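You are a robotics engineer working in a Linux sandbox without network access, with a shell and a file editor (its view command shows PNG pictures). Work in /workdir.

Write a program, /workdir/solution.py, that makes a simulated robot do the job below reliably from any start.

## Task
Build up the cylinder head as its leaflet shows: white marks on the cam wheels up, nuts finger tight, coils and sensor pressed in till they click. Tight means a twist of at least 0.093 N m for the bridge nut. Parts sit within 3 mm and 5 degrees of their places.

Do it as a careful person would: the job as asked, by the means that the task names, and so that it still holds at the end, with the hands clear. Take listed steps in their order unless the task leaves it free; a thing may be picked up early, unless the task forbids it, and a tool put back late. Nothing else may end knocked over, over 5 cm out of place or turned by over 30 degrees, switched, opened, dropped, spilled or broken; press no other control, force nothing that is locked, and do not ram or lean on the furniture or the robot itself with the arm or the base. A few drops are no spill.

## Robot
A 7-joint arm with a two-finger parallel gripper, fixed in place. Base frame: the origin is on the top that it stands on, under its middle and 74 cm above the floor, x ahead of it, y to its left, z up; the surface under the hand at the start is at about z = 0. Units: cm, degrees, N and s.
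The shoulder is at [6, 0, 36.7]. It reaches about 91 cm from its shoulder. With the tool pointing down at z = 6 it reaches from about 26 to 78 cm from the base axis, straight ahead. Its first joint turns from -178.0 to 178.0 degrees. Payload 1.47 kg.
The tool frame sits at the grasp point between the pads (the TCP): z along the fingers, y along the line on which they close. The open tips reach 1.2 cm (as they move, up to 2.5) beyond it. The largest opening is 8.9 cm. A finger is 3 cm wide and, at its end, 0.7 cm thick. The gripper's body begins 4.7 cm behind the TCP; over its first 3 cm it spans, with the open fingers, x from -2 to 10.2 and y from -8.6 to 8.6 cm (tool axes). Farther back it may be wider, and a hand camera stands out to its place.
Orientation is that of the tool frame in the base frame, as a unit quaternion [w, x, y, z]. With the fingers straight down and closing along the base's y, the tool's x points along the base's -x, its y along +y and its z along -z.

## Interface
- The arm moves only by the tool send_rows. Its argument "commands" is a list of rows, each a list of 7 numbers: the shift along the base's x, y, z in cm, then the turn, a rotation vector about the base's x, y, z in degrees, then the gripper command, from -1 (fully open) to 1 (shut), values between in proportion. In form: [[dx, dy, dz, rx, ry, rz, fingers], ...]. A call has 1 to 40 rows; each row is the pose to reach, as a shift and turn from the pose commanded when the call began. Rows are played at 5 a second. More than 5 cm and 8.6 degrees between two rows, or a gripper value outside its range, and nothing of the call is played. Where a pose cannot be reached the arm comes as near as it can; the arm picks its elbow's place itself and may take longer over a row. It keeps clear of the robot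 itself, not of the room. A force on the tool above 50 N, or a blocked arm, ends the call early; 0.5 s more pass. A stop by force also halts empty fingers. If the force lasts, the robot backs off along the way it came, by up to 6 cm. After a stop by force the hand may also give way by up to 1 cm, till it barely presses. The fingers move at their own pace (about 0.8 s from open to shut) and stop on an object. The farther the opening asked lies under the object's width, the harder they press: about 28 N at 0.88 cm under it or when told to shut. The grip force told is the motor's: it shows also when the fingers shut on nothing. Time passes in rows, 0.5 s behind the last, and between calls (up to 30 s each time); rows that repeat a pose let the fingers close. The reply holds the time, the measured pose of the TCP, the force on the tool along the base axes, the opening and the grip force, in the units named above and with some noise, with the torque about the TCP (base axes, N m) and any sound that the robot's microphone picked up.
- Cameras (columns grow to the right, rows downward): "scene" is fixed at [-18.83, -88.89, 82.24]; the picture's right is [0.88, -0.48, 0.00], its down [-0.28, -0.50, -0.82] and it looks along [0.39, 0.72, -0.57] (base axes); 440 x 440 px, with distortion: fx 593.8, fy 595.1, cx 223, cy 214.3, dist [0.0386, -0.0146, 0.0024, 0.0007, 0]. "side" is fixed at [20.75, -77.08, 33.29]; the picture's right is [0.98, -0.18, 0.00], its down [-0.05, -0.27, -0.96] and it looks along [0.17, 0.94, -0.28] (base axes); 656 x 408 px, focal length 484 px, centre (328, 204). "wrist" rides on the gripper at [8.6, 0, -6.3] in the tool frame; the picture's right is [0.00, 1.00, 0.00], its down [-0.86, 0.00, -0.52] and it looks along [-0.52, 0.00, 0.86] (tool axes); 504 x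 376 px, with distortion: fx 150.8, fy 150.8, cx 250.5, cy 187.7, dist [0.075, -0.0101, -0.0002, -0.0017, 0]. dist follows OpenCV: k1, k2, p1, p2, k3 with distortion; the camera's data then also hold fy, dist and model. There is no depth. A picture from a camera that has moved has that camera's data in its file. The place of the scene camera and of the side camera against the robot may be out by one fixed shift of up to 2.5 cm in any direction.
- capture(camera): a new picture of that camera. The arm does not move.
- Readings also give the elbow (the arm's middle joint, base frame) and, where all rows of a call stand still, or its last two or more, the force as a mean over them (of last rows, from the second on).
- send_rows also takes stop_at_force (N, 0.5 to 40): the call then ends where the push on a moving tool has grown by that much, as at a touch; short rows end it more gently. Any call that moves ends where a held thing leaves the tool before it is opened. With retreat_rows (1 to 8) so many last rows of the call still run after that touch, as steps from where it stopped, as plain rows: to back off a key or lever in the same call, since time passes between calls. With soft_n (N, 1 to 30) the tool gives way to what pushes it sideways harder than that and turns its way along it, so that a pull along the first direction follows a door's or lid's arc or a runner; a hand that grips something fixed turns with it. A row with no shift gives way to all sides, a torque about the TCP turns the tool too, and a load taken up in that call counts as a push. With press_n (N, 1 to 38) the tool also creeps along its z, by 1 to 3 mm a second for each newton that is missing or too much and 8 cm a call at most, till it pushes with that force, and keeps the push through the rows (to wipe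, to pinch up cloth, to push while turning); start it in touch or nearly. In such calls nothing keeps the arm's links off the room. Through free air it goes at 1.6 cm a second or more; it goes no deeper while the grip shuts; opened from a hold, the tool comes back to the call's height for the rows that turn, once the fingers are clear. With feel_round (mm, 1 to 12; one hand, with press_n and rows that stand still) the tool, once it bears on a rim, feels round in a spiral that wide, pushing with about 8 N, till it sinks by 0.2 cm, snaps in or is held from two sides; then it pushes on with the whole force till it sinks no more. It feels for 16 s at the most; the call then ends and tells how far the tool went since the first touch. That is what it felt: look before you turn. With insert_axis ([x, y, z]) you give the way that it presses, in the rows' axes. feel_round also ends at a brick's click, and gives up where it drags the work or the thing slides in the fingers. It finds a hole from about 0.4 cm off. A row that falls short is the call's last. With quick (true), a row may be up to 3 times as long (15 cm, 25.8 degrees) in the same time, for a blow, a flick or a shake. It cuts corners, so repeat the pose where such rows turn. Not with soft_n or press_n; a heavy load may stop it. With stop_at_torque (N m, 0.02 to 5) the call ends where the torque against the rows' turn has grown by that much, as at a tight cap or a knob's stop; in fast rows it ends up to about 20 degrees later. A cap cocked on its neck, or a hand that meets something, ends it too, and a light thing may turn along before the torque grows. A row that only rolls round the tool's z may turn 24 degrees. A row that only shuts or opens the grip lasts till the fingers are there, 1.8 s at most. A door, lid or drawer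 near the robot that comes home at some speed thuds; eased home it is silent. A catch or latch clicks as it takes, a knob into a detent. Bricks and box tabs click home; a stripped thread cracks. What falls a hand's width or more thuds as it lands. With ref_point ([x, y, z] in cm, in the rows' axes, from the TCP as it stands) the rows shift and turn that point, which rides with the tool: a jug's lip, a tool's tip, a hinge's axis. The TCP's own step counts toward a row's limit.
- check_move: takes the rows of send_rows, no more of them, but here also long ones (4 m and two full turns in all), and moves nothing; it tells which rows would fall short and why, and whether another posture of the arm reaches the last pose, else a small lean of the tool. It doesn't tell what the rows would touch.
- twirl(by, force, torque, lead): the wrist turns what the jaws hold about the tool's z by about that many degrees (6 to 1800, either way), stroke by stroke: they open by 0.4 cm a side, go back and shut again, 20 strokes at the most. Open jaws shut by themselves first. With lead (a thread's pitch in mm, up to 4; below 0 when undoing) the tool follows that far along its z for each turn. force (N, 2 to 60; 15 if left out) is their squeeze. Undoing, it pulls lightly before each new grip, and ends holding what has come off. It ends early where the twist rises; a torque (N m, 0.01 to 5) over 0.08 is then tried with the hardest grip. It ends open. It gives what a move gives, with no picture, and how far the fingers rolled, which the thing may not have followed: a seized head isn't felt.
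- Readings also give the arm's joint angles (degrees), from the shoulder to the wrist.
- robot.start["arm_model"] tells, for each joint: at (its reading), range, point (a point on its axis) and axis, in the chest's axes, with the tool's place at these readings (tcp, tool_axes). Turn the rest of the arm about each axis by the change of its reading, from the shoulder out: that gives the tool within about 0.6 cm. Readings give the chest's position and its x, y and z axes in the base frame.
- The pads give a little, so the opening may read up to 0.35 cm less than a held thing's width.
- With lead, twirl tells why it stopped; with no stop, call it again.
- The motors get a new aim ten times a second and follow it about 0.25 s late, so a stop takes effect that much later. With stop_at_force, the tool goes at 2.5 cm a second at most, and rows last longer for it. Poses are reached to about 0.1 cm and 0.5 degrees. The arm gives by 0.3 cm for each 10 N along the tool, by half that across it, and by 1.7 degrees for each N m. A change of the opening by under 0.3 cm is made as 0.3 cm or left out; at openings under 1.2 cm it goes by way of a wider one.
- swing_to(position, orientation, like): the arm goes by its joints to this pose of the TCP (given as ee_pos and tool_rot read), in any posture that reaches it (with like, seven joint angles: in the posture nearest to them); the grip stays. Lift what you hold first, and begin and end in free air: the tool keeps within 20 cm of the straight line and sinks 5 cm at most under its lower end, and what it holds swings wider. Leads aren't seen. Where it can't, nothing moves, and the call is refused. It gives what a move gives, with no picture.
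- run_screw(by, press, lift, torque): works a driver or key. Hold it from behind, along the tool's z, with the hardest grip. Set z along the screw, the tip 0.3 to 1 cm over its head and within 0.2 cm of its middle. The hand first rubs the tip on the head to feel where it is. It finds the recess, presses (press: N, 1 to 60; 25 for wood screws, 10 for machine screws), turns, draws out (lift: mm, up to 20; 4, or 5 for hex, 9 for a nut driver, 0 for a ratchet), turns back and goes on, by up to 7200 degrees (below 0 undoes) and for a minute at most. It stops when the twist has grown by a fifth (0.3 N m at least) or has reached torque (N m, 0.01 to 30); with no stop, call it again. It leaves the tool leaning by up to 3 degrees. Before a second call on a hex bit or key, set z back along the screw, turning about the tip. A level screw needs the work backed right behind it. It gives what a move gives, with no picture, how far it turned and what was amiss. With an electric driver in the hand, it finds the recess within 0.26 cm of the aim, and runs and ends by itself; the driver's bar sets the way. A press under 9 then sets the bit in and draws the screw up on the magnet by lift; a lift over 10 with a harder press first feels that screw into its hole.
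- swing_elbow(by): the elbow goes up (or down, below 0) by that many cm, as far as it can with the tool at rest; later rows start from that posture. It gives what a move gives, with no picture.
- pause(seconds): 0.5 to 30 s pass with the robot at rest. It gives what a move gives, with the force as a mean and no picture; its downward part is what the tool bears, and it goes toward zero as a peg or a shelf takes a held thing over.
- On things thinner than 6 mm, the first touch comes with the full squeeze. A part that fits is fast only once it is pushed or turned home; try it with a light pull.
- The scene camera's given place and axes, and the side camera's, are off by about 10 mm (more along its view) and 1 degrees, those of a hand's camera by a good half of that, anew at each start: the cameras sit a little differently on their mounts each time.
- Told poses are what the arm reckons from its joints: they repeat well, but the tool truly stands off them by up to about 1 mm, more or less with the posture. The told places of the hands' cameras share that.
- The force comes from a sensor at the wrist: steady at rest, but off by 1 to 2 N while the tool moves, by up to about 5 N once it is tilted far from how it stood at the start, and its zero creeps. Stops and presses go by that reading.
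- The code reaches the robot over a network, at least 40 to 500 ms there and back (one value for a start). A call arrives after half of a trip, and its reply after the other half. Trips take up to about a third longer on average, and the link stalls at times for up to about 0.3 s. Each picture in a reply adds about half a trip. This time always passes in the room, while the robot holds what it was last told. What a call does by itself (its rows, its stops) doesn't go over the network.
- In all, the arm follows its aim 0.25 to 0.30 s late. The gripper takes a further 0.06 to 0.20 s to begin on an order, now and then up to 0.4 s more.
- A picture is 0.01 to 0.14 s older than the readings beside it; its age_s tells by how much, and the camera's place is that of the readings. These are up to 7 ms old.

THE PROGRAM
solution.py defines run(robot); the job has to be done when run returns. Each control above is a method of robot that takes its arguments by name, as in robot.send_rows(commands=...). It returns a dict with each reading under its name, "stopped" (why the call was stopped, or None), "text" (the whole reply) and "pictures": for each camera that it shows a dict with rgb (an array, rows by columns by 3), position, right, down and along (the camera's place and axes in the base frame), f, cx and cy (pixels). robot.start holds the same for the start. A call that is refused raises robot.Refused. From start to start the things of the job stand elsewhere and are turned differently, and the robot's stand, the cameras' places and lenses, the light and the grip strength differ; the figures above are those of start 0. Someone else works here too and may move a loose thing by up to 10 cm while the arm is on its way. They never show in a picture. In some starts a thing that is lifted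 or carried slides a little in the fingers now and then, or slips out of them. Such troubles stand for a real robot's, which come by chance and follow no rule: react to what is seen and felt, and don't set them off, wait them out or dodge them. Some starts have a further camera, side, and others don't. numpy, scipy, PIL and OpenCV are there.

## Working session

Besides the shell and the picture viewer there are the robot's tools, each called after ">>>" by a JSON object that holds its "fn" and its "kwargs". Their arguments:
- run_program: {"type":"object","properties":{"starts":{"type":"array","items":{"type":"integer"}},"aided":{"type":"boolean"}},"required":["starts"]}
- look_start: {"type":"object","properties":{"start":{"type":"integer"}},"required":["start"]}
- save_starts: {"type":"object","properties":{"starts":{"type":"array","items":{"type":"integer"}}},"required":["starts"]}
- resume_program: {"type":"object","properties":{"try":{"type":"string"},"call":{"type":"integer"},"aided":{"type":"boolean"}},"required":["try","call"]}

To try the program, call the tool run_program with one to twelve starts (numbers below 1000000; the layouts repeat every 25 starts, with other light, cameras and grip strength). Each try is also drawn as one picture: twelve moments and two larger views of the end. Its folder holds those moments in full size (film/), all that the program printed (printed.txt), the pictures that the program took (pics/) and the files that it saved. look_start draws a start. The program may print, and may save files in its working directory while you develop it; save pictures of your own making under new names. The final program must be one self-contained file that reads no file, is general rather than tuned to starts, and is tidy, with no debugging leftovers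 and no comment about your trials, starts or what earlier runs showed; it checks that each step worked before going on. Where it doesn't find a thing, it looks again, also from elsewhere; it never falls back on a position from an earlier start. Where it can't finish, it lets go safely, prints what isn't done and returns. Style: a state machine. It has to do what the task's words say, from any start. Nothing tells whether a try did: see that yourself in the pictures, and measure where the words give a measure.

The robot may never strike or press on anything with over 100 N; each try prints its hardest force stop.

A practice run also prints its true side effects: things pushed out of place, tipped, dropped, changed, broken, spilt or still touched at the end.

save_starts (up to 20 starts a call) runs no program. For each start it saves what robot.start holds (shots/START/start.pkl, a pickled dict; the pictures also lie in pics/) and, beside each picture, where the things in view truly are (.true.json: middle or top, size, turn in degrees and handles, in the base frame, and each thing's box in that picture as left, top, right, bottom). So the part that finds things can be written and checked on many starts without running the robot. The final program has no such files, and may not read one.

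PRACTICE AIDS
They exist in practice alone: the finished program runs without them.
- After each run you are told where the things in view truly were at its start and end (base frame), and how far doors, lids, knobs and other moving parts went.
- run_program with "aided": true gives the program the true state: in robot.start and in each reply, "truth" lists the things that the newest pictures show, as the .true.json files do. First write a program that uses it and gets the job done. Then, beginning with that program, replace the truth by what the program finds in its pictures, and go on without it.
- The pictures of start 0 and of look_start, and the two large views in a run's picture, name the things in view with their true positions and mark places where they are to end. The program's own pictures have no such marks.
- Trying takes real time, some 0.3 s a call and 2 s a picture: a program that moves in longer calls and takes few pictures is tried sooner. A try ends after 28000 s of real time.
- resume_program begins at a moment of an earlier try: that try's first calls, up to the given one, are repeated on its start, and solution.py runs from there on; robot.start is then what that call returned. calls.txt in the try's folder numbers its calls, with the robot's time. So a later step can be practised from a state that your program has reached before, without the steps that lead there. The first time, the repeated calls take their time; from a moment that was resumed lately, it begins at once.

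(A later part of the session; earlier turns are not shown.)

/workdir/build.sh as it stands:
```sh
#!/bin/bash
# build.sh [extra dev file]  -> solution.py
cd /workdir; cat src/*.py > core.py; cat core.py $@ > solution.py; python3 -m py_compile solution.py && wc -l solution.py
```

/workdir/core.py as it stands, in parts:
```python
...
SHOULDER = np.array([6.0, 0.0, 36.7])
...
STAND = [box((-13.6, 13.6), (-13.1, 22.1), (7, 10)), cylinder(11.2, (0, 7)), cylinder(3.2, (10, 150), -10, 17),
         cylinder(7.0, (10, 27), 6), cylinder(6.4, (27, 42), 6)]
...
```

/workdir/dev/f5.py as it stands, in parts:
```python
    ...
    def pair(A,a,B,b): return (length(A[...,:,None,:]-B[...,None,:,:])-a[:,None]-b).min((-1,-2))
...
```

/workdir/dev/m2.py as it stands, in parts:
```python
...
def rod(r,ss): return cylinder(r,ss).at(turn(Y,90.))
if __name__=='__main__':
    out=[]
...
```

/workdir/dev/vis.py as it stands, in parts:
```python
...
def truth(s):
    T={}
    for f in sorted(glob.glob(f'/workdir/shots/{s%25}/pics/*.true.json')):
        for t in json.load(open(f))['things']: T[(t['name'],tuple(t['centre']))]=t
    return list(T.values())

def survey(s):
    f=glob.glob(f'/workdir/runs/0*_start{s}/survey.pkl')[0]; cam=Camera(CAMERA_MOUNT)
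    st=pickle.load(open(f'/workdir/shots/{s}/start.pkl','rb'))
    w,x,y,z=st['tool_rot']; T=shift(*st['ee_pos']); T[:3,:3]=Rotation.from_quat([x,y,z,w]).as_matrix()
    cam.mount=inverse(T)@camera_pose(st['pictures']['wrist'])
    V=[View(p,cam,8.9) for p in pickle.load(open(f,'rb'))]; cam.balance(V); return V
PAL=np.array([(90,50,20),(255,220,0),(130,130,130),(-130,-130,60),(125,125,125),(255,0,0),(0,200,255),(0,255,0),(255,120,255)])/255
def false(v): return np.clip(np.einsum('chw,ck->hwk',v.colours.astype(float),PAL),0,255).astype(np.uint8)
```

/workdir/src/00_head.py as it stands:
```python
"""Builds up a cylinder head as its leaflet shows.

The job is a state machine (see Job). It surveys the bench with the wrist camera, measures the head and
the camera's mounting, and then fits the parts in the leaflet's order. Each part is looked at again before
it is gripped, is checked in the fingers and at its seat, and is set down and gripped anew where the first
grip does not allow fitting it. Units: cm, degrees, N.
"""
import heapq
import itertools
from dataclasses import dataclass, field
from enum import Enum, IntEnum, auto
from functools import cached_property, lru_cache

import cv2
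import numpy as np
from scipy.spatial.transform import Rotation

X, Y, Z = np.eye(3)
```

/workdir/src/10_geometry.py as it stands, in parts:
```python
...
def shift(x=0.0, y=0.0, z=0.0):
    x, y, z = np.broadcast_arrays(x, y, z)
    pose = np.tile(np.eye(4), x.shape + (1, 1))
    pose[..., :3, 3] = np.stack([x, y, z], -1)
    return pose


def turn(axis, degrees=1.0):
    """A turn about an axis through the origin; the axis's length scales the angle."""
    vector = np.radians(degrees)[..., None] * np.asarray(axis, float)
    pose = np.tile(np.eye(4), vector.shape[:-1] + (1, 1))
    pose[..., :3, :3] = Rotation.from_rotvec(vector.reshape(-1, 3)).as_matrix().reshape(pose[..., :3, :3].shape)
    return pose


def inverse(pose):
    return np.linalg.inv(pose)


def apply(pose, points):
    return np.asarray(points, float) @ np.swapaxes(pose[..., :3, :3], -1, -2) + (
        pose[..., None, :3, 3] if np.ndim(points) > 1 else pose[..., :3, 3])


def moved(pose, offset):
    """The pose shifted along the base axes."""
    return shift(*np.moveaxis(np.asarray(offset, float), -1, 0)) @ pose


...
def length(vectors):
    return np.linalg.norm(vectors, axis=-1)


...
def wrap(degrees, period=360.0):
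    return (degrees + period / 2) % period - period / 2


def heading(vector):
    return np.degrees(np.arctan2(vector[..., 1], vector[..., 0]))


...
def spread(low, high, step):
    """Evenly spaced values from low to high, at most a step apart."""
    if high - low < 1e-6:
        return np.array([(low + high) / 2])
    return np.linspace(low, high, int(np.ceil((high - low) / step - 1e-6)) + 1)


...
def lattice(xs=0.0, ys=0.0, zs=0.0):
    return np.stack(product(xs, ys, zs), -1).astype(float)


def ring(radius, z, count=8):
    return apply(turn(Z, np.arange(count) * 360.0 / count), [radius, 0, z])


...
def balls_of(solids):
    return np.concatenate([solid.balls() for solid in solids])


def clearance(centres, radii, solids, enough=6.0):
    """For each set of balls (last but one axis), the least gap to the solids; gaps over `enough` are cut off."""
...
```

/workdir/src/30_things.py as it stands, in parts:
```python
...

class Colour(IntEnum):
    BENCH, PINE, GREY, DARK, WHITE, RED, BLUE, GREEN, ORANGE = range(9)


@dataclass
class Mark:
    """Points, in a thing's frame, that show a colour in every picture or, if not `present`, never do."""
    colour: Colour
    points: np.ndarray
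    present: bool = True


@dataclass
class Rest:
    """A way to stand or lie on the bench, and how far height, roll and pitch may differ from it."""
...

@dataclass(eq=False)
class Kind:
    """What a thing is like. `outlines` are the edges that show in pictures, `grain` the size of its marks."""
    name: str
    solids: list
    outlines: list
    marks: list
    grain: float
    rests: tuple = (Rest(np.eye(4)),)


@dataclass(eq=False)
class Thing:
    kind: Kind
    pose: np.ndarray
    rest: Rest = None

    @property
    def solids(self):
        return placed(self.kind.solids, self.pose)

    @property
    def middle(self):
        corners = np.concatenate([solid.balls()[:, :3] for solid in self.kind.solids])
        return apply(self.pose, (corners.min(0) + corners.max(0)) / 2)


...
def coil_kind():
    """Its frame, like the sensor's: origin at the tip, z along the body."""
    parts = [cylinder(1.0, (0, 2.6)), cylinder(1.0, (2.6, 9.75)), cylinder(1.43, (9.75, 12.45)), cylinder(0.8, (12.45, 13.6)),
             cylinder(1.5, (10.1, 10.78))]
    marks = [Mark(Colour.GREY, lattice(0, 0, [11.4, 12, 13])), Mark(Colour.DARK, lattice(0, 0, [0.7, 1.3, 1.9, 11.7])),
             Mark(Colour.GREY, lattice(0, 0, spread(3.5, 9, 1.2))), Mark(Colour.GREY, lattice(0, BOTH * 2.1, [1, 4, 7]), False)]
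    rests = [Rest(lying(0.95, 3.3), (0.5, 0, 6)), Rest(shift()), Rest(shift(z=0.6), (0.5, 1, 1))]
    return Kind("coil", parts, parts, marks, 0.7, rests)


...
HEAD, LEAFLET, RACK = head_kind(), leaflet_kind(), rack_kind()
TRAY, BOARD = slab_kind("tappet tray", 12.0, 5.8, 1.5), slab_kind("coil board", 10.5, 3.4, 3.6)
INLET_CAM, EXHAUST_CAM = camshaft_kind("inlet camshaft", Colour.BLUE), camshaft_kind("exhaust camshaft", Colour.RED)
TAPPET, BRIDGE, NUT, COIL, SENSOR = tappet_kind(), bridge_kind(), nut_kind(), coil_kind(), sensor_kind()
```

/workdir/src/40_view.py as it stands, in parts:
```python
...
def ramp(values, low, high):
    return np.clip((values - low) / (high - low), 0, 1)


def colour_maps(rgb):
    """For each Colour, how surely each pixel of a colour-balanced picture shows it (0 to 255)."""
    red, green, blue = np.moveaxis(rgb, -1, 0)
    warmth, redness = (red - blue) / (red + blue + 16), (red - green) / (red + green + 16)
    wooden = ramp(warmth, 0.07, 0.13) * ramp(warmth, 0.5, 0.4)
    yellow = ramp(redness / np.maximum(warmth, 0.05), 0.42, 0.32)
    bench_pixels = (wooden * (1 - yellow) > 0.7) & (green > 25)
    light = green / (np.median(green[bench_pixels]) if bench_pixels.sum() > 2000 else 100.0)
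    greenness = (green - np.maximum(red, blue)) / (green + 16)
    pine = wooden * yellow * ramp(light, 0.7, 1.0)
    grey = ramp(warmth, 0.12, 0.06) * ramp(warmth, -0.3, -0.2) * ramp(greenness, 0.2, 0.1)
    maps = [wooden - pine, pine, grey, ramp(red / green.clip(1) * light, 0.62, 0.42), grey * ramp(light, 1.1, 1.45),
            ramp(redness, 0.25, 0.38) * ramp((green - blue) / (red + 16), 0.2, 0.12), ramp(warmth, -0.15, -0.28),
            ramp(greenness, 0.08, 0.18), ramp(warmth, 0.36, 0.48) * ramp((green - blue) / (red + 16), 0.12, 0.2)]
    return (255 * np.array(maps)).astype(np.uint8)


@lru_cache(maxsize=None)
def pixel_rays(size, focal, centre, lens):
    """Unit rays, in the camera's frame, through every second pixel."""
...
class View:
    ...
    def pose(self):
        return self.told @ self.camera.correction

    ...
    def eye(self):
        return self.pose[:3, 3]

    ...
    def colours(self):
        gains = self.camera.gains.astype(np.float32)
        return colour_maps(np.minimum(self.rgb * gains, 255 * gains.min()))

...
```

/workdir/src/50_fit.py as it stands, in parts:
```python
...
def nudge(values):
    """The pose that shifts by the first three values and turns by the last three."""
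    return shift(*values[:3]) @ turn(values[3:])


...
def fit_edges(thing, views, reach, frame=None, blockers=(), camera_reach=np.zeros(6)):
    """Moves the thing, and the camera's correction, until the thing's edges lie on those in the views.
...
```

View /workdir/v/a.png

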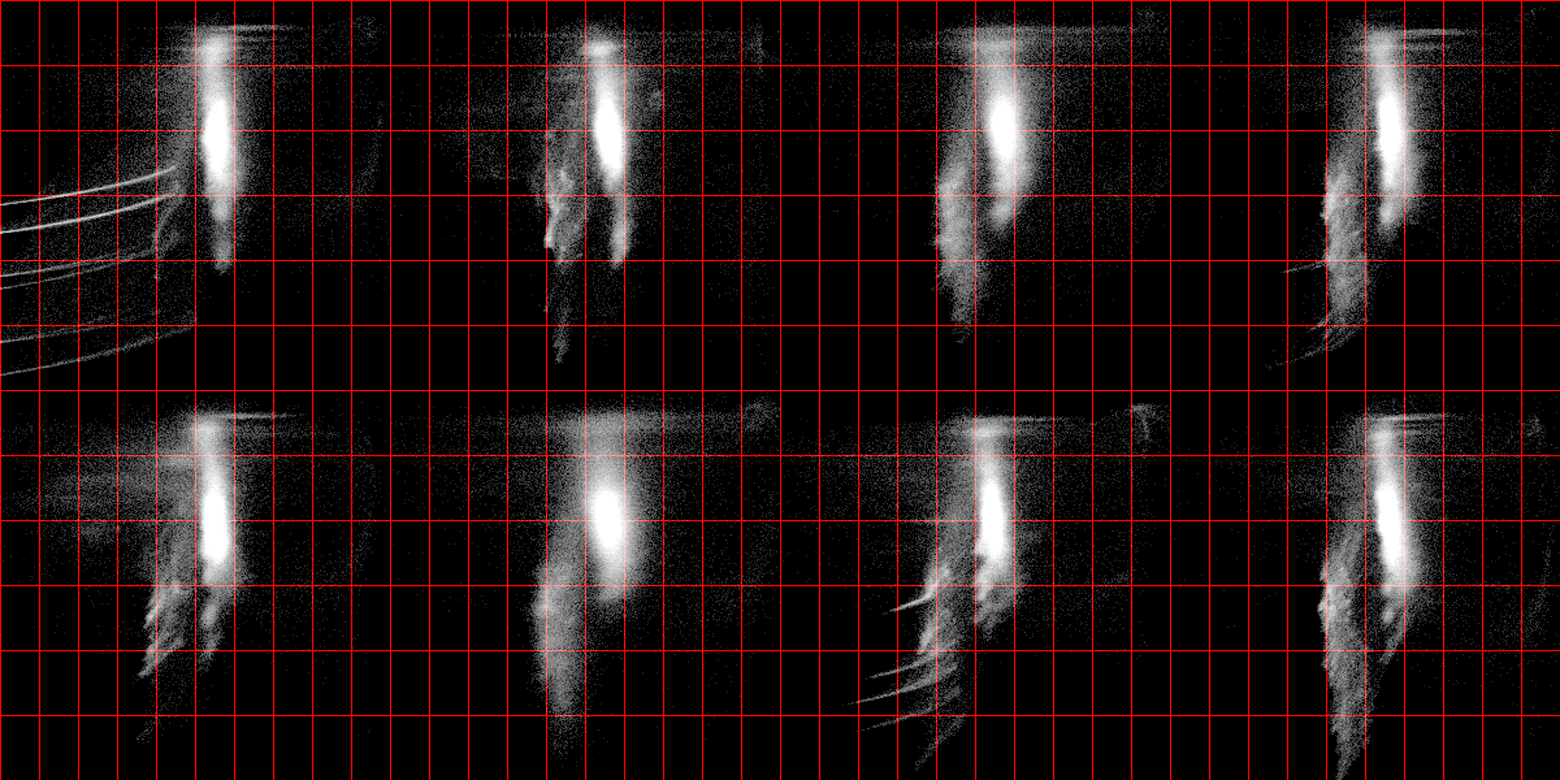

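```bash
cd /workdir && python3 - <<'E'
s=open('/workdir/src/40_view.py').read()
a=s.index('def colour_maps'); b=s.index('@lru_cache(maxsize=None)\ndef pixel_rays')
s=s[:a]+'''def colour_maps(rgb, gains):
    """For each Colour, how surely each pixel shows it (0 to 255)."""
    red, green, blue = np.moveaxis(np.minimum(rgb * gains, 255 * gains.min()).astype(np.float32), -1, 0)
    red = np.where(rgb[..., 0] > 248, np.maximum(red, 1.75 * green - 0.75 * blue), red)
    warmth, redness = (red - blue) / (red + blue + 16), (red - green) / (red + green + 16)
    greenness, yellowness = (green - np.maximum(red, blue)) / (green + 16), (green - blue) / (red + 16)
    wooden = ramp(warmth, 0.07, 0.13) * ramp(warmth, 0.5, 0.4)
    pine_hue = ramp(cv2.blur(red - green, (3, 3)) / cv2.blur(red - blue, (3, 3)).clip(1), 0.52, 0.47)
    bare = wooden * (1 - pine_hue)
    level = np.median(green[bare > 0.7]) if (bare > 0.7).sum() > 2000 else 100.0
    nearby = (cv2.blur(bare * green, (25, 25)) + 0.03 * level) / (cv2.blur(bare, (25, 25)) + 0.03)
    pine = wooden * pine_hue * ramp(green / level, 0.6, 0.9)
    grey = ramp(warmth, 0.12, 0.06) * ramp(warmth, -0.3, -0.2) * ramp(greenness, 0.2, 0.1)
    maps = {Colour.BENCH: wooden - pine, Colour.PINE: pine, Colour.GREY: grey,
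            Colour.DARK: ramp(red / nearby, 0.75, 0.5) * ramp(warmth, 0.2, 0.12),
            Colour.WHITE: grey * ramp(green / level, 1.1, 1.45),
            Colour.RED: ramp(redness, 0.25, 0.38) * ramp(yellowness, 0.2, 0.12),
            Colour.BLUE: ramp(warmth, -0.15, -0.28), Colour.GREEN: ramp(greenness, 0.08, 0.18),
            Colour.ORANGE: ramp(warmth, 0.33, 0.45) * ramp(redness, 0.15, 0.22) * ramp(red / level, 0.5, 0.8)}
    return {colour: (255 * shown).astype(np.uint8) for colour, shown in maps.items()}


'''+s[b:]
s=s.replace('''        gains = self.camera.gains.astype(np.float32)
        return colour_maps(np.minimum(self.rgb * gains, 255 * gains.min()))''','''        return colour_maps(self.rgb, self.camera.gains)''')
open('/workdir/src/40_view.py','w').write(s)
s=open('/workdir/src/30_things.py').read()
s=s.replace('''class Colour(IntEnum):
    BENCH, PINE, GREY, DARK, WHITE, RED, BLUE, GREEN, ORANGE = range(9)
''','''Colour = Enum("Colour", "BENCH PINE GREY DARK WHITE RED BLUE GREEN ORANGE")
''')
s=s.replace('''    marks = [Mark(Colour.GREY, lattice(0, 0, [11.4, 12, 13])), Mark(Colour.DARK, lattice(0, 0, [0.7, 1.3, 1.9, 11.7])),
''','''    marks = [Mark(Colour.DARK, lattice(0, 0, [11.7, 0.7, 1.3, 1.9])), Mark(Colour.ORANGE, ring(1.45, 10.45, 12), share=0.3),
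''')
s=s.replace('''    present: bool = True
''','''    present: bool = True
    share: float = 1.0
''').replace('''never do."""''','''never do.

    `share` is the part of them that can be seen at a time.
    """''')
open('/workdir/src/30_things.py','w').write(s)
s=open('/workdir/dev/vis.py').read()
s=s.replace("v.colours.astype(float)","np.array([v.colours[c] for c in Colour],float)")
open('/workdir/dev/vis.py','w').write(s)
E
sed -i 's/from enum import Enum, IntEnum, auto/from enum import Enum, auto/' src/00_head.py
cat > src/55_search.py <<'E'


# ---------------------------------------------------------------------------------------------------------
# Finding things by their colours
# ---------------------------------------------------------------------------------------------------------

class Evidence:
    """What several views together show at points in space, leaving out what known solids hide."""

    def __init__(self, views, solids):
        self.views, self.solids = views, []
        self.depths = [view.depths([solid.grown(0.25) for solid in view.hand]) for view in views]
        self.cover(solids)

    def cover(self, solids):
        self.solids += solids
        grown = [solid.grown(0.25) for solid in solids]
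        self.depths = [np.minimum(depths, view.depths(grown)) for view, depths in zip(self.views, self.depths)]

    def shows(self, colour, points, unseen=0.5):
        """How surely the points show the colour, from 0 to 1."""
        weights = np.full(points.shape[:-1], 0.003)
        total = unseen * weights
        for view, depths in zip(self.views, self.depths):
            local = view.local(points).astype(np.float32)
            pixels, distance = view.pixels(local), np.sqrt(np.einsum("...i,...i", local, local))
            inside = view.inside(pixels)
            column, row = np.moveaxis((pixels * inside[..., None] + 0.5).astype(np.int32), -1, 0)
            weight = (inside & (distance < depths[row // 2, column // 2])) / distance
            total, weights = total + weight * view.colours[colour][row, column] / 255, weights + weight
        return total / weights

    def agreement(self, marks, poses):
        """How well the views bear out the marks at each pose, from 0 to 1."""
        scores = np.ones(len(poses))
        for mark in marks:
            shown = self.shows(mark.colour, apply(poses, mark.points), 0.35 * mark.share).mean(-1)
            scores *= np.minimum(shown / mark.share, 1) if mark.present else 1 - shown
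        return scores ** (1 / len(marks))


def apart(points, scores, distance, count):
    """Indices of the best points, no two of them nearer than the distance."""
    left, chosen = np.argsort(-scores), []
    while len(left) and len(chosen) < count:
        chosen.append(left[0])
        left = left[length(points[left] - points[left[0]]) > distance]
    return np.array(chosen, int)


def rough_poses(kind, rest, evidence, area, count):
    """The poses, in one way of resting, that agree best with the views on a coarse grid over the area."""
    anchor = apply(rest.pose, kind.marks[0].points[0])
    spots = area.spots(kind.grain) + anchor[2] * Z
    shown = evidence.shows(kind.marks[0].colour, spots, 0.0)
    spots = spots[np.argsort(-shown)[:min(np.sum(shown > 0.35), 1500)]]
    radius = max(length(apply(rest.pose, mark.points)[:, :2] - anchor[:2]).max() for mark in kind.marks)
    yaws = spread(0, 360, np.degrees(1.6 * kind.grain / radius))[:-1] if radius > 3 else [0.0]
    poses = moved(turn(Z, yaws) @ moved(rest.pose, -anchor), spots[:, None]).reshape(-1, 4, 4)
    scores = np.ones(len(poses))
    for mark in kind.marks:
        thinned = Mark(mark.colour, mark.points[::len(poses) * len(mark.points) // 200000 + 1], mark.present, mark.share)
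        scores *= evidence.agreement([thinned], poses) + 0.02
        kept = np.argsort(-scores)[:max(len(poses) // 4, 3000)]
        poses, scores = poses[kept], scores[kept]
    ends = apply(poses, np.array([mark.points[-1] for mark in kind.marks])).reshape(len(poses), 3 * len(kind.marks))
    return poses[apart(ends, scores, 4 * kind.grain, count)], radius


def level_frame(thing):
    """A frame at the thing's middle: z up, x along the way that the thing lies."""
    axis = thing.pose[:3, 0] if abs(thing.pose[2, 0]) < 0.7 else thing.pose[:3, 2]
    return shift(*thing.middle) @ turn(Z, heading(axis))


def polish(thing, evidence, radius):
    """Moves the thing to where its marks agree best with the views, and tells how well they do."""
    kind, random, frame = thing.kind, np.random.default_rng(0), level_frame(thing)
    reach = np.r_[2 * kind.grain, 2 * kind.grain, thing.rest.slack, np.degrees(3 * kind.grain / radius)]
    best = np.zeros((1, 6))
    for width in (0.45, 0.25, 0.12):
        tries = np.r_[best, np.clip(best[random.integers(len(best), size=120)] + width * random.normal(size=(120, 6)), -1, 1)]
        poses = frame @ nudge(tries * reach) @ inverse(frame) @ thing.pose
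        scores = evidence.agreement(kind.marks, poses) - 0.02 * np.mean(tries[:, 2:5] ** 2, 1)
        best = tries[np.argsort(-scores)[:10]]
    thing.pose = frame @ nudge(best.mean(0) * reach) @ inverse(frame) @ thing.pose
    return scores.max()


def candidates(kind, evidence, area, count):
    """Things of the kind that the views suggest in the area, with their scores, the likeliest first."""
    found = []
    for rest in kind.rests:
        poses, radius = rough_poses(kind, rest, evidence, area, count)
        for thing in [Thing(kind, pose, rest) for pose in poses[evidence.agreement(kind.marks, poses) > 0.35]]:
            found.append((polish(thing, evidence, radius), thing))
    return sorted(found, key=lambda pair: -pair[0])


class Area:
    """A convex part of the bench, given by points that it holds."""

    def __init__(self, points, margin=0.0):
        around = (np.asarray(points)[:, None, :2] + ring(margin + 0.01, 0, 16)[:, :2]).reshape(-1, 2)
        self.hull = ConvexHull(around)

    def depth(self, points):
        """How far inside its border the points lie."""
        return -(points[..., :2] @ self.hull.equations[:, :2].T + self.hull.equations[:, 2]).max(-1)

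    def spots(self, step):
        low, high = self.hull.min_bound, self.hull.max_bound
        spots = lattice(spread(low[0], high[0], step), spread(low[1], high[1], step))
        return spots[self.depth(spots) > 0]


def bench_area(evidence):
    """The part of the bench that the views show within the arm's reach."""
    axis = spread(-90, 90, 1.5)
    spots = lattice(axis + SHOULDER[0], axis)
    wooden = (evidence.shows(Colour.BENCH, spots, 0.0) > 0.6) & (length(spots - SHOULDER * X) < 90)
    wooden = cv2.morphologyEx(wooden.reshape(len(axis), -1).astype(np.uint8), cv2.MORPH_OPEN, np.ones((3, 3), np.uint8))
    return Area(spots[wooden.ravel() > 0], 1.0)
E
python3 - <<'E'
s=open('/workdir/src/50_fit.py').read()
s=s.replace("    return shift(*values[:3]) @ turn(values[3:])","    return moved(turn(values[..., 3:]), values[..., :3])")
open('/workdir/src/50_fit.py','w').write(s)
s=open('/workdir/src/00_head.py').read()
s=s.replace("from scipy.spatial.transform","from scipy.spatial import ConvexHull\nfrom scipy.spatial.transform")
open('/workdir/src/00_head.py','w').write(s)
s=open('/workdir/src/30_things.py').read()
s=s.replace('''    rests: tuple = (Rest(np.eye(4)),)
''','''    rests: tuple = (Rest(np.eye(4)),)

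    @cached_property
    def balls(self):
        return balls_of(self.solids)

    @cached_property
    def middle(self):
        return (self.balls[:, :3].min(0) + self.balls[:, :3].max(0)) / 2
''').replace('''        corners = np.concatenate([solid.balls()[:, :3] for solid in self.kind.solids])
        return apply(self.pose, (corners.min(0) + corners.max(0)) / 2)''','''        return apply(self.pose, self.kind.middle)''')
open('/workdir/src/30_things.py','w').write(s)
E
./build.sh; cat > dev/d1.py <<'E'
from vis import *
for s in map(int,sys.argv[1:]):
    t0=time.time(); V=survey(s); E=Evidence(V,list(STAND)); area=bench_area(E); T=truth(s); t1=time.time()
    h=[t for t in T if t['name']=='cylinder head'][0]; hp=shift(*h['centre'][:2],0)@turn(Z,h['yaw'])@shift(-1.7)
    C=candidates(LEAFLET,E,area,4); L=C[0][1]; t2=time.time()
    q=fit_edges(L,V,[1.5,1.5,0,0,0,3],blockers=STAND); E.cover(L.solids)
    C2=candidates(HEAD,E,area,4); H=C2[0][1]; t3=time.time(); e0=H.pose[:3,3]-hp[:3,3]; y0=wrap(heading(H.pose[:3,0])-h['yaw'])
    q2=fit_edges(H,V,[1,1,0,0,0,4],camera_reach=[.3,.3,.3,.8,.8,.8],blockers=STAND+L.solids)
    q2=fit_edges(H,V,[.3,.3,0,0,0,1],camera_reach=[.3,.3,.3,.5,.5,.5],blockers=STAND+L.solids)
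    print(s,'leaf',np.array([c[0] for c in C]),round(q,2),L.pose[:2,3].round(1),round(heading(L.pose[:3,0])),'head',np.array([c[0] for c in C2]),e0[:2].round(1),round(y0),round(q2,2),(H.pose[:2,3]-hp[:2,3]),round(wrap(heading(H.pose[:3,0])-h['yaw']),1),np.diff([t0,t1,t2,t3,time.time()]).round(1))
E
python3 dev/d1.py 0 1 2 3 4 5 6 7 8 9 10 11 12 13 14 15 16 17 18 19 20 21 22 23
```

```text
880 solution.py
0 leaf [0.9  0.87 0.84 0.83] 0.57 [47.7 20.1] -180 head [0.86 0.8  0.8  0.73] [-0.6  0.2] 1 0.8 [0.19 0.05] -0.1 [0.2 0.3 0.6 0.5]
1 leaf [0.93 0.92 0.9  0.81] 0.52 [47.9  1.1] 180 head [0.85 0.8  0.74 0.69] [0.2 0.7] 1 0.71 [0.16 0.11] -0.3 [0.1 0.2 0.4 0.4]
2 leaf [0.92 0.91 0.91 0.83] 0.51 [48.5 19.1] -136 head [0.83 0.79 0.73 0.72] [ 0.3 -1.1] -1 0.69 [ 0.28 -0.4 ] -0.7 [0.2 0.3 0.6 0.6]
3 leaf [0.94 0.93 0.88 0.82] 0.49 [47.8 14.9] 180 head [0.86 0.8  0.79 0.78] [0.4 0.1] -1 0.68 [ 0.29 -0.14] -0.9 [0.2 0.3 0.6 0.6]
4 leaf [0.92 0.91 0.81 0.81] 0.46 [48.3 14.1] 180 head [0.85 0.81 0.81 0.74] [-0.2  0.7] 1 0.79 [-0.15  0.44] 0.8 [0.2 0.3 0.6 0.6]
5 leaf [0.92 0.91 0.9  0.78] 0.3 [46.3 31.7] -178 head [0.86 0.79 0.78 0.77] [-0.4  0.4] 0 0.68 [0.12 0.18] 0.1 [0.2 0.3 0.5 0.5]
6 leaf [0.88 0.8  0.76 0.72] 0.54 [48.3 10.1] -180 head [0.83 0.82 0.8  0.79] [-0.1 -0.8] 2 0.75 [ 0.15 -0.11] -0.2 [0.2 0.3 0.6 0.6]
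7 leaf [0.94 0.93 0.91 0.77] 0.66 [48.4 20.2] 179 head [0.86 0.81 0.81 0.79] [ 0.7 -0.1] -2 0.8 [ 0.33 -0.1 ] -0.7 [0.2 0.3 0.5 0.5]
8 leaf [0.9  0.88 0.87 0.8 ] 0.48 [48.5  9.9] -180 head [0.85 0.8  0.8  0.79] [ 0.4 -0.1] 1 0.81 [ 0.3  -0.19] -0.8 [0.2 0.3 0.5 0.6]
9 leaf [0.9  0.89 0.82 0.82] 0.32 [46.5 23.5] -178 head [0.86 0.79 0.78 0.78] [-1.  -0.2] 0 0.79 [ 0.32 -0.08] -0.5 [0.2 0.3 0.5 0.5]
10 leaf [0.84 0.84 0.81 0.81] 0.59 [62.   1.7] 135 head [0.85 0.82 0.75 0.75] [-1.2  0.4] 2 0.54 [0.27 0.15] 0.1 [0.2 0.3 0.5 0.6]
11 leaf [0.92 0.92 0.85 0.79] 0.55 [48.2 10.7] 179 head [0.84 0.79 0.78 0.78] [ 1.1 -0.3] -3 0.66 [0.15 0.06] -0.1 [0.2 0.3 0.6 0.6]
12 leaf [0.9  0.83 0.75 0.73] 0.4 [48.1 29.7] 179 head [0.86 0.79 0.78 0.77] [ 0.4 -0.5] 1 0.69 [0.33 0.  ] -0.3 [0.2 0.3 0.5 0.5]
13 leaf [0.88 0.88 0.87 0.85] 0.62 [ 47.3 -10.3] 180 head [0.81 0.76 0.75 0.65] [-0.7 -0.4] 0 0.8 [ 0.07 -0.09] 0.2 [0.2 0.3 0.6 0.6]
14 leaf [0.91 0.9  0.83 0.78] 0.28 [46.8 31.3] -180 head [0.84 0.77 0.76 0.69] [0.6 0.5] 0 0.32 [0.25 0.35] 0.1 [0.2 0.3 0.6 0.6]
15 leaf [0.88 0.86 0.78 0.77] 0.48 [47.4 10.2] 179 head [0.84 0.8  0.79 0.79] [-0.7 -0.2] 1 0.66 [-0.05  0.27] 1.1 [0.2 0.3 0.6 0.6]
16 leaf [0.88 0.84 0.72 0.71] 0.57 [48.2 10.7] 180 head [0.87 0.79 0.78 0.77] [-0.1  0.4] 0 0.75 [0.18 0.21] 0.7 [0.2 0.3 0.6 0.5]
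17 leaf [0.9  0.9  0.8  0.77] 0.58 [47.6 10.6] -180 head [0.86 0.81 0.8  0.77] [0. 0.] 2 0.6 [0.15 0.09] 0.1 [0.2 0.3 0.6 0.6]
18 leaf [0.9  0.88 0.87 0.82] 0.63 [47.1  9.6] -180 head [0.85 0.78 0.76 0.67] [-0.6 -0.5] 1 0.73 [0.16 0.03] 0.4 [0.2 0.3 0.6 0.6]
19 leaf [0.91 0.89 0.8  0.72] 0.58 [48.  30.1] 180 head [0.86 0.79 0.78 0.76] [0.1 0.4] 1 0.78 [0.22 0.09] 0.1 [0.2 0.3 0.5 0.6]
20 leaf [0.91 0.91 0.87 0.85] 0.44 [47.9 19.2] -179 head [0.86 0.81 0.8  0.78] [0.3 0.1] 2 0.77 [ 0.31 -0.17] -0.7 [0.2 0.3 0.6 0.5]
21 leaf [0.92 0.91 0.88 0.84] 0.48 [47.5 20.5] -180 head [0.86 0.81 0.81 0.8 ] [0.5 0.4] -1 0.75 [0.24 0.04] -0.2 [0.2 0.3 0.6 0.5]
22 leaf [0.92 0.91 0.89 0.84] 0.52 [ 50.7 -17. ] 133 head [0.8  0.79 0.79 0.76] [-3.  -1.9] -176 0.21 [-3.01 -1.07] -175.5 [0.2 0.3 0.6 0.6]
23 leaf [0.86 0.86 0.84 0.83] 0.48 [47. 10.] 180 head [0.83 0.74 0.7  0.68] [-1.3 -0.6] -2 0.6 [ 0.11 -0.14] 0.2 [0.2 0.3 0.5 0.6]
```

```bash
cd /workdir && cat >> src/55_search.py <<'E'


def fit_resting(thing, views, blockers, scale=1.0):
    """Fits the edges of a thing that rests on the bench; see fit_edges."""
    grain = scale * thing.kind.grain
    yaw = 0.0 if thing.kind.is_round and thing.pose[2, 2] > 0.9 else np.degrees(2 * grain / thing.kind.size)
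    return fit_edges(thing, views, np.r_[grain, grain, thing.rest.slack, yaw], level_frame(thing), blockers)


def overlap(thing, solids):
    """How deep the thing reaches into the solids."""
    return -clearance(apply(thing.pose, thing.kind.balls[:, :3]), thing.kind.balls[:, 3], solids, 0.0)


def find(kind, evidence, area, count=1):
    """Up to `count` things of the kind that both colours and edges bear out; each gets its `score`."""
    likely, found = [], []
    for colours, thing in candidates(kind, evidence, area, count + 3):
        if colours > 0.5 and len(likely) < 2 * count + 4 and overlap(thing, evidence.solids) < 0.9:
            edges = fit_resting(thing, evidence.views, evidence.solids) or 0.0
            thing.score = evidence.agreement(kind.marks, thing.pose[None])[0] * (0.5 + 0.5 * edges)
            thing.debug = (colours, edges)
            likely.append(thing)
    for thing in sorted(likely, key=lambda thing: -thing.score):
        if len(found) < count and all(overlap(thing, other.solids) < 0.4 for other in found):
            found.append(thing)
    return found
E
python3 - <<'E'
s=open('/workdir/src/30_things.py').read()
s=s.replace('''        return (self.balls[:, :3].min(0) + self.balls[:, :3].max(0)) / 2
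''','''        return (self.balls[:, :3].min(0) + self.balls[:, :3].max(0)) / 2

    @cached_property
    def size(self):
        """How far it reaches from its middle."""
        return np.max(length(self.balls[:, :3] - self.middle) + self.balls[:, 3])

    @cached_property
    def is_round(self):
        return all(solid.round and length(solid.pose[:2, 3]) < 1e-6 for solid in self.solids)
''').replace('''    rest: Rest = None
''','''    rest: Rest = None
    score: float = 0.0
''')
open('/workdir/src/30_things.py','w').write(s)
E
./build.sh; cat > dev/d2.py <<'E'
from vis import *
NAMES={'tappet':'bucket tappet','bridge':'bearing bridge','nut':'bridge nut'}
STOCK={TRAY:1,BOARD:1,INLET_CAM:1,EXHAUST_CAM:1,RACK:1,SENSOR:1,COIL:2,BRIDGE:2,TAPPET:8,NUT:4}
def inventory(s,verbose=True):
    t0=time.time(); V=survey(s); E=Evidence(V,list(STAND)); area=bench_area(E); T=truth(s)
    L=find(LEAFLET,E,area)[0]; E.cover(L.solids); H=find(HEAD,E,area)[0]
    h=[t for t in T if t['name']=='cylinder head'][0]; hp=shift(*h['centre'][:2],0)@turn(Z,h['yaw'])@shift(-1.7)
    line=f"{s} head {H.score:.2f} {length(H.pose[:3,3]-hp[:3,3]):.1f}"
    H.pose=hp
    for k in range(2): fit_edges(H,V,[.05,.05,0,0,0,.3],camera_reach=[.3,.3,.3,.8,.8,.8],blockers=STAND+L.solids)
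    E=Evidence(V,STAND+L.solids+H.solids); things=[L,H]
    for kind,n in STOCK.items():
        F=find(kind,E,area,n+1); extra=F[n:]; F=F[:n]
        for f in F: E.cover(f.solids)
        things+=F
        tr=[t for t in T if t['name']==NAMES.get(kind.name,kind.name)]
        err=[min([length(f.middle-t['centre']) for f in F]+[99]) for t in tr]
        line+=f" |{kind.name[:3]} {min([f.score for f in F]+[1]):.2f}/{max([f.score for f in extra]+[0]):.2f}".replace('0.','.')+(f" n{len(F)}" if len(F)<n else '')+(f" e{max(err):.1f}" if err else '')
    if verbose: print(line,f'{time.time()-t0:.0f}s',flush=True)
    return V,things,area
if __name__=='__main__':
    for s in map(int,sys.argv[1:]):
        V,things,area=inventory(s)
        pickle.dump(([(t.kind.name,t.pose,t.score,t.kind.rests.index(t.rest)) for t in things],V[0].camera.correction,area.hull.points[area.hull.vertices]),open(f'/workdir/dev/inv{s}.pkl','wb'))
E
export OMP_NUM_THREADS=1 OPENBLAS_NUM_THREADS=1; (python3 dev/d2.py 0 1 2 3 4 5 6 7 8 9 10 11 > /tmp/a.txt 2>&1 & python3 dev/d2.py 12 13 14 15 16 17 18 19 20 21 22 23 > /tmp/b.txt 2>&1; wait); cat /tmp/a.txt /tmp/b.txt
```

```text
917 solution.py
0 head 0.61 0.5 |tap .82/.47 |coi .82/.67 |inl .75/.00 e0.4 |exh .74/.00 e0.4 |cam 1.00/.00 n0 |sen .74/.00 |coi .67/.00 n1 |bri .85/.38 e0.3 |tap .77/.00 e0.4 |nut .70/.57 e0.4 18s
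Traceback (most recent call last):
  File "/workdir/dev/d2.py", line 24, in <module>
    pickle.dump(([(t.kind.name,t.pose,t.score,t.kind.rests.index(t.rest)) for t in things],V[0].camera.correction,area.hull.points[area.hull.vertices]),open(f'/workdir/dev/inv{s}.pkl','wb'))
                                              ~~~~~~~~~~~~~~~~~~^^^^^^^^
  File "<string>", line 12, in __eq__
ValueError: The truth value of an array with more than one element is ambiguous. Use a.any() or a.all()
12 head 0.69 0.5 |tap .81/.00 |coi .80/.50 |inl .68/.00 e0.5 |exh .62/.00 e0.4 |cam 1.00/.00 n0 |sen .67/.00 |coi .23/.00 |bri .74/.00 e0.3 |tap .78/.54 e0.7 |nut .62/.36 e0.4 17s
Traceback (most recent call last):
  File "/workdir/dev/d2.py", line 24, in <module>
    pickle.dump(([(t.kind.name,t.pose,t.score,t.kind.rests.index(t.rest)) for t in things],V[0].camera.correction,area.hull.points[area.hull.vertices]),open(f'/workdir/dev/inv{s}.pkl','wb'))
                                              ~~~~~~~~~~~~~~~~~~^^^^^^^^
  File "<string>", line 12, in __eq__
ValueError: The truth value of an array with more than one element is ambiguous. Use a.any() or a.all()
```

```bash
cd /workdir && python3 - <<'E'
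s=open('/workdir/src/30_things.py').read()
s=s.replace('@dataclass\nclass Rest','@dataclass(eq=False)\nclass Rest')
open('/workdir/src/30_things.py','w').write(s)
E
./build.sh; export OMP_NUM_THREADS=1 OPENBLAS_NUM_THREADS=1; cat > /tmp/p.py <<'E'
import sys; sys.path.insert(0,'/workdir/dev')
from d2 import *
import cProfile,pstats
cProfile.run('R=inventory(0)','/tmp/prof'); pstats.Stats('/tmp/prof').sort_stats('cumtime').print_stats(14)
V,things,area=R
E=Evidence(V,STAND+things[0].solids+things[1].solids)
for kind in (RACK,COIL):
    for sc,t in candidates(kind,E,area,4)[:7]: print(kind.name,round(sc,2),t.middle.round(1),t.pose[:3,2].round(1),[round(float(E.agreement([m],t.pose[None])[0]),2) for m in kind.marks],round(overlap(t,E.solids),1))
for t in things: 
    if t.kind in (NUT,TAPPET): print(t.kind.name,t.middle.round(1),np.round(t.debug,2))
E
python3 /tmp/p.py | grep -v '^$' | cut -c1-150
```

```text
917 solution.py
0 head 0.61 0.5 |tap .82/.47 |coi .82/.67 |inl .75/.00 e0.4 |exh .74/.00 e0.4 |cam 1.00/.00 n0 |sen .74/.00 |coi .67/.00 n1 |bri .85/.38 e0.3 |tap .77
Tue Dec 29 16:03:48 2026    /tmp/prof
         9403138 function calls (9403094 primitive calls) in 20.502 seconds
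   Ordered by: cumulative time
   List reduced from 391 to 14 due to restriction <14>
   ncalls  tottime  percall  cumtime  percall filename:lineno(function)
        1    0.000    0.000   20.502   20.502 {built-in method builtins.exec}
        1    0.000    0.000   20.502   20.502 <string>:1(<module>)
        1    0.001    0.001   20.502   20.502 /workdir/dev/d2.py:4(inventory)
       12    0.001    0.000   19.358    1.613 /workdir/core.py:905(find)
       71    0.051    0.001   15.097    0.213 /workdir/core.py:740(fit_edges)
     2840    0.523    0.000   14.517    0.005 /workdir/core.py:689(edge_profiles)
       69    0.001    0.000   14.394    0.209 /workdir/core.py:893(fit_resting)
     5680    0.614    0.000    7.489    0.001 /workdir/core.py:199(hidden)
   169288    4.002    0.000    7.068    0.000 /workdir/core.py:125(entry)
     2840    0.017    0.000    6.343    0.002 /workdir/core.py:657(sees)
       12    0.002    0.000    4.726    0.394 /workdir/core.py:857(candidates)
     1463    1.029    0.001    4.471    0.003 /workdir/core.py:787(shows)
      531    0.017    0.000    4.146    0.008 /workdir/core.py:800(agreement)
    18240    0.508    0.000    4.056    0.000 /workdir/core.py:136(edges)
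camshaft rack 0.82 [36.3 56.   1.8] [0. 0. 1.] [0.67, 0.82, 0.98] -0.0
camshaft rack 0.82 [36.3 56.   1.8] [0. 0. 1.] [0.67, 0.82, 0.98] -0.0
camshaft rack 0.74 [ 43.6 -13.7   1.8] [0. 0. 1.] [0.89, 0.6, 0.73] -0.0
camshaft rack 0.74 [ 43.6 -13.7   1.8] [0. 0. 1.] [0.9, 0.6, 0.73] -0.0
coil 0.91 [41.2  7.7  1.5] [0.9 0.4 0. ] [0.62, 1.0, 0.97, 0.98] -0.0
coil 0.77 [34.6 70.7  1.3] [1.  0.2 0.1] [0.72, 1.0, 0.59, 0.77] -0.0
coil 0.73 [35.8 72.3  1.5] [ 1.  -0.1  0.1] [0.69, 1.0, 0.37, 0.89] -0.0
coil 0.54 [34.1 67.   1.3] [0.2 1.  0.1] [0.28, 0.69, 0.5, 0.61] -0.0
coil 0.47 [ 56.9 -15.6   7. ] [0. 0. 1.] [0.42, 0.58, 0.18, 0.94] -0.0
coil 0.47 [26.9 65.8  7. ] [0. 0. 1.] [0.16, 0.43, 0.58, 0.91] -0.0
coil 0.41 [-10.1  15.    7. ] [0. 0. 1.] [0.35, 0.35, 0.35, 0.65] 2.4
tappet [43.3  1.3  1.3] [0.98 0.94]
tappet [57.1 -5.3  1.3] [0.96 0.88]
tappet [29.2  1.7  1.3] [0.96 0.86]
tappet [34.  -4.   1.3] [0.97 0.82]
tappet [ 22.3 -32.6   1.3] [0.96 0.79]
tappet [ 28.1 -31.3   1.3] [0.96 0.8 ]
tappet [ 34.8 -16.    1.3] [0.96 0.8 ]
tappet [ 21.7 -22.2   2.3] [0.94 0.64]
nut [44.5 19.6  0.4] [0.94 0.87]
nut [ 14.6 -24.1   0.4] [0.93 0.9 ]
nut [ 50.7 -16.7   0.4] [0.84 0.83]
nut [52.  -5.9  0.4] [0.78 0.8 ]
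```

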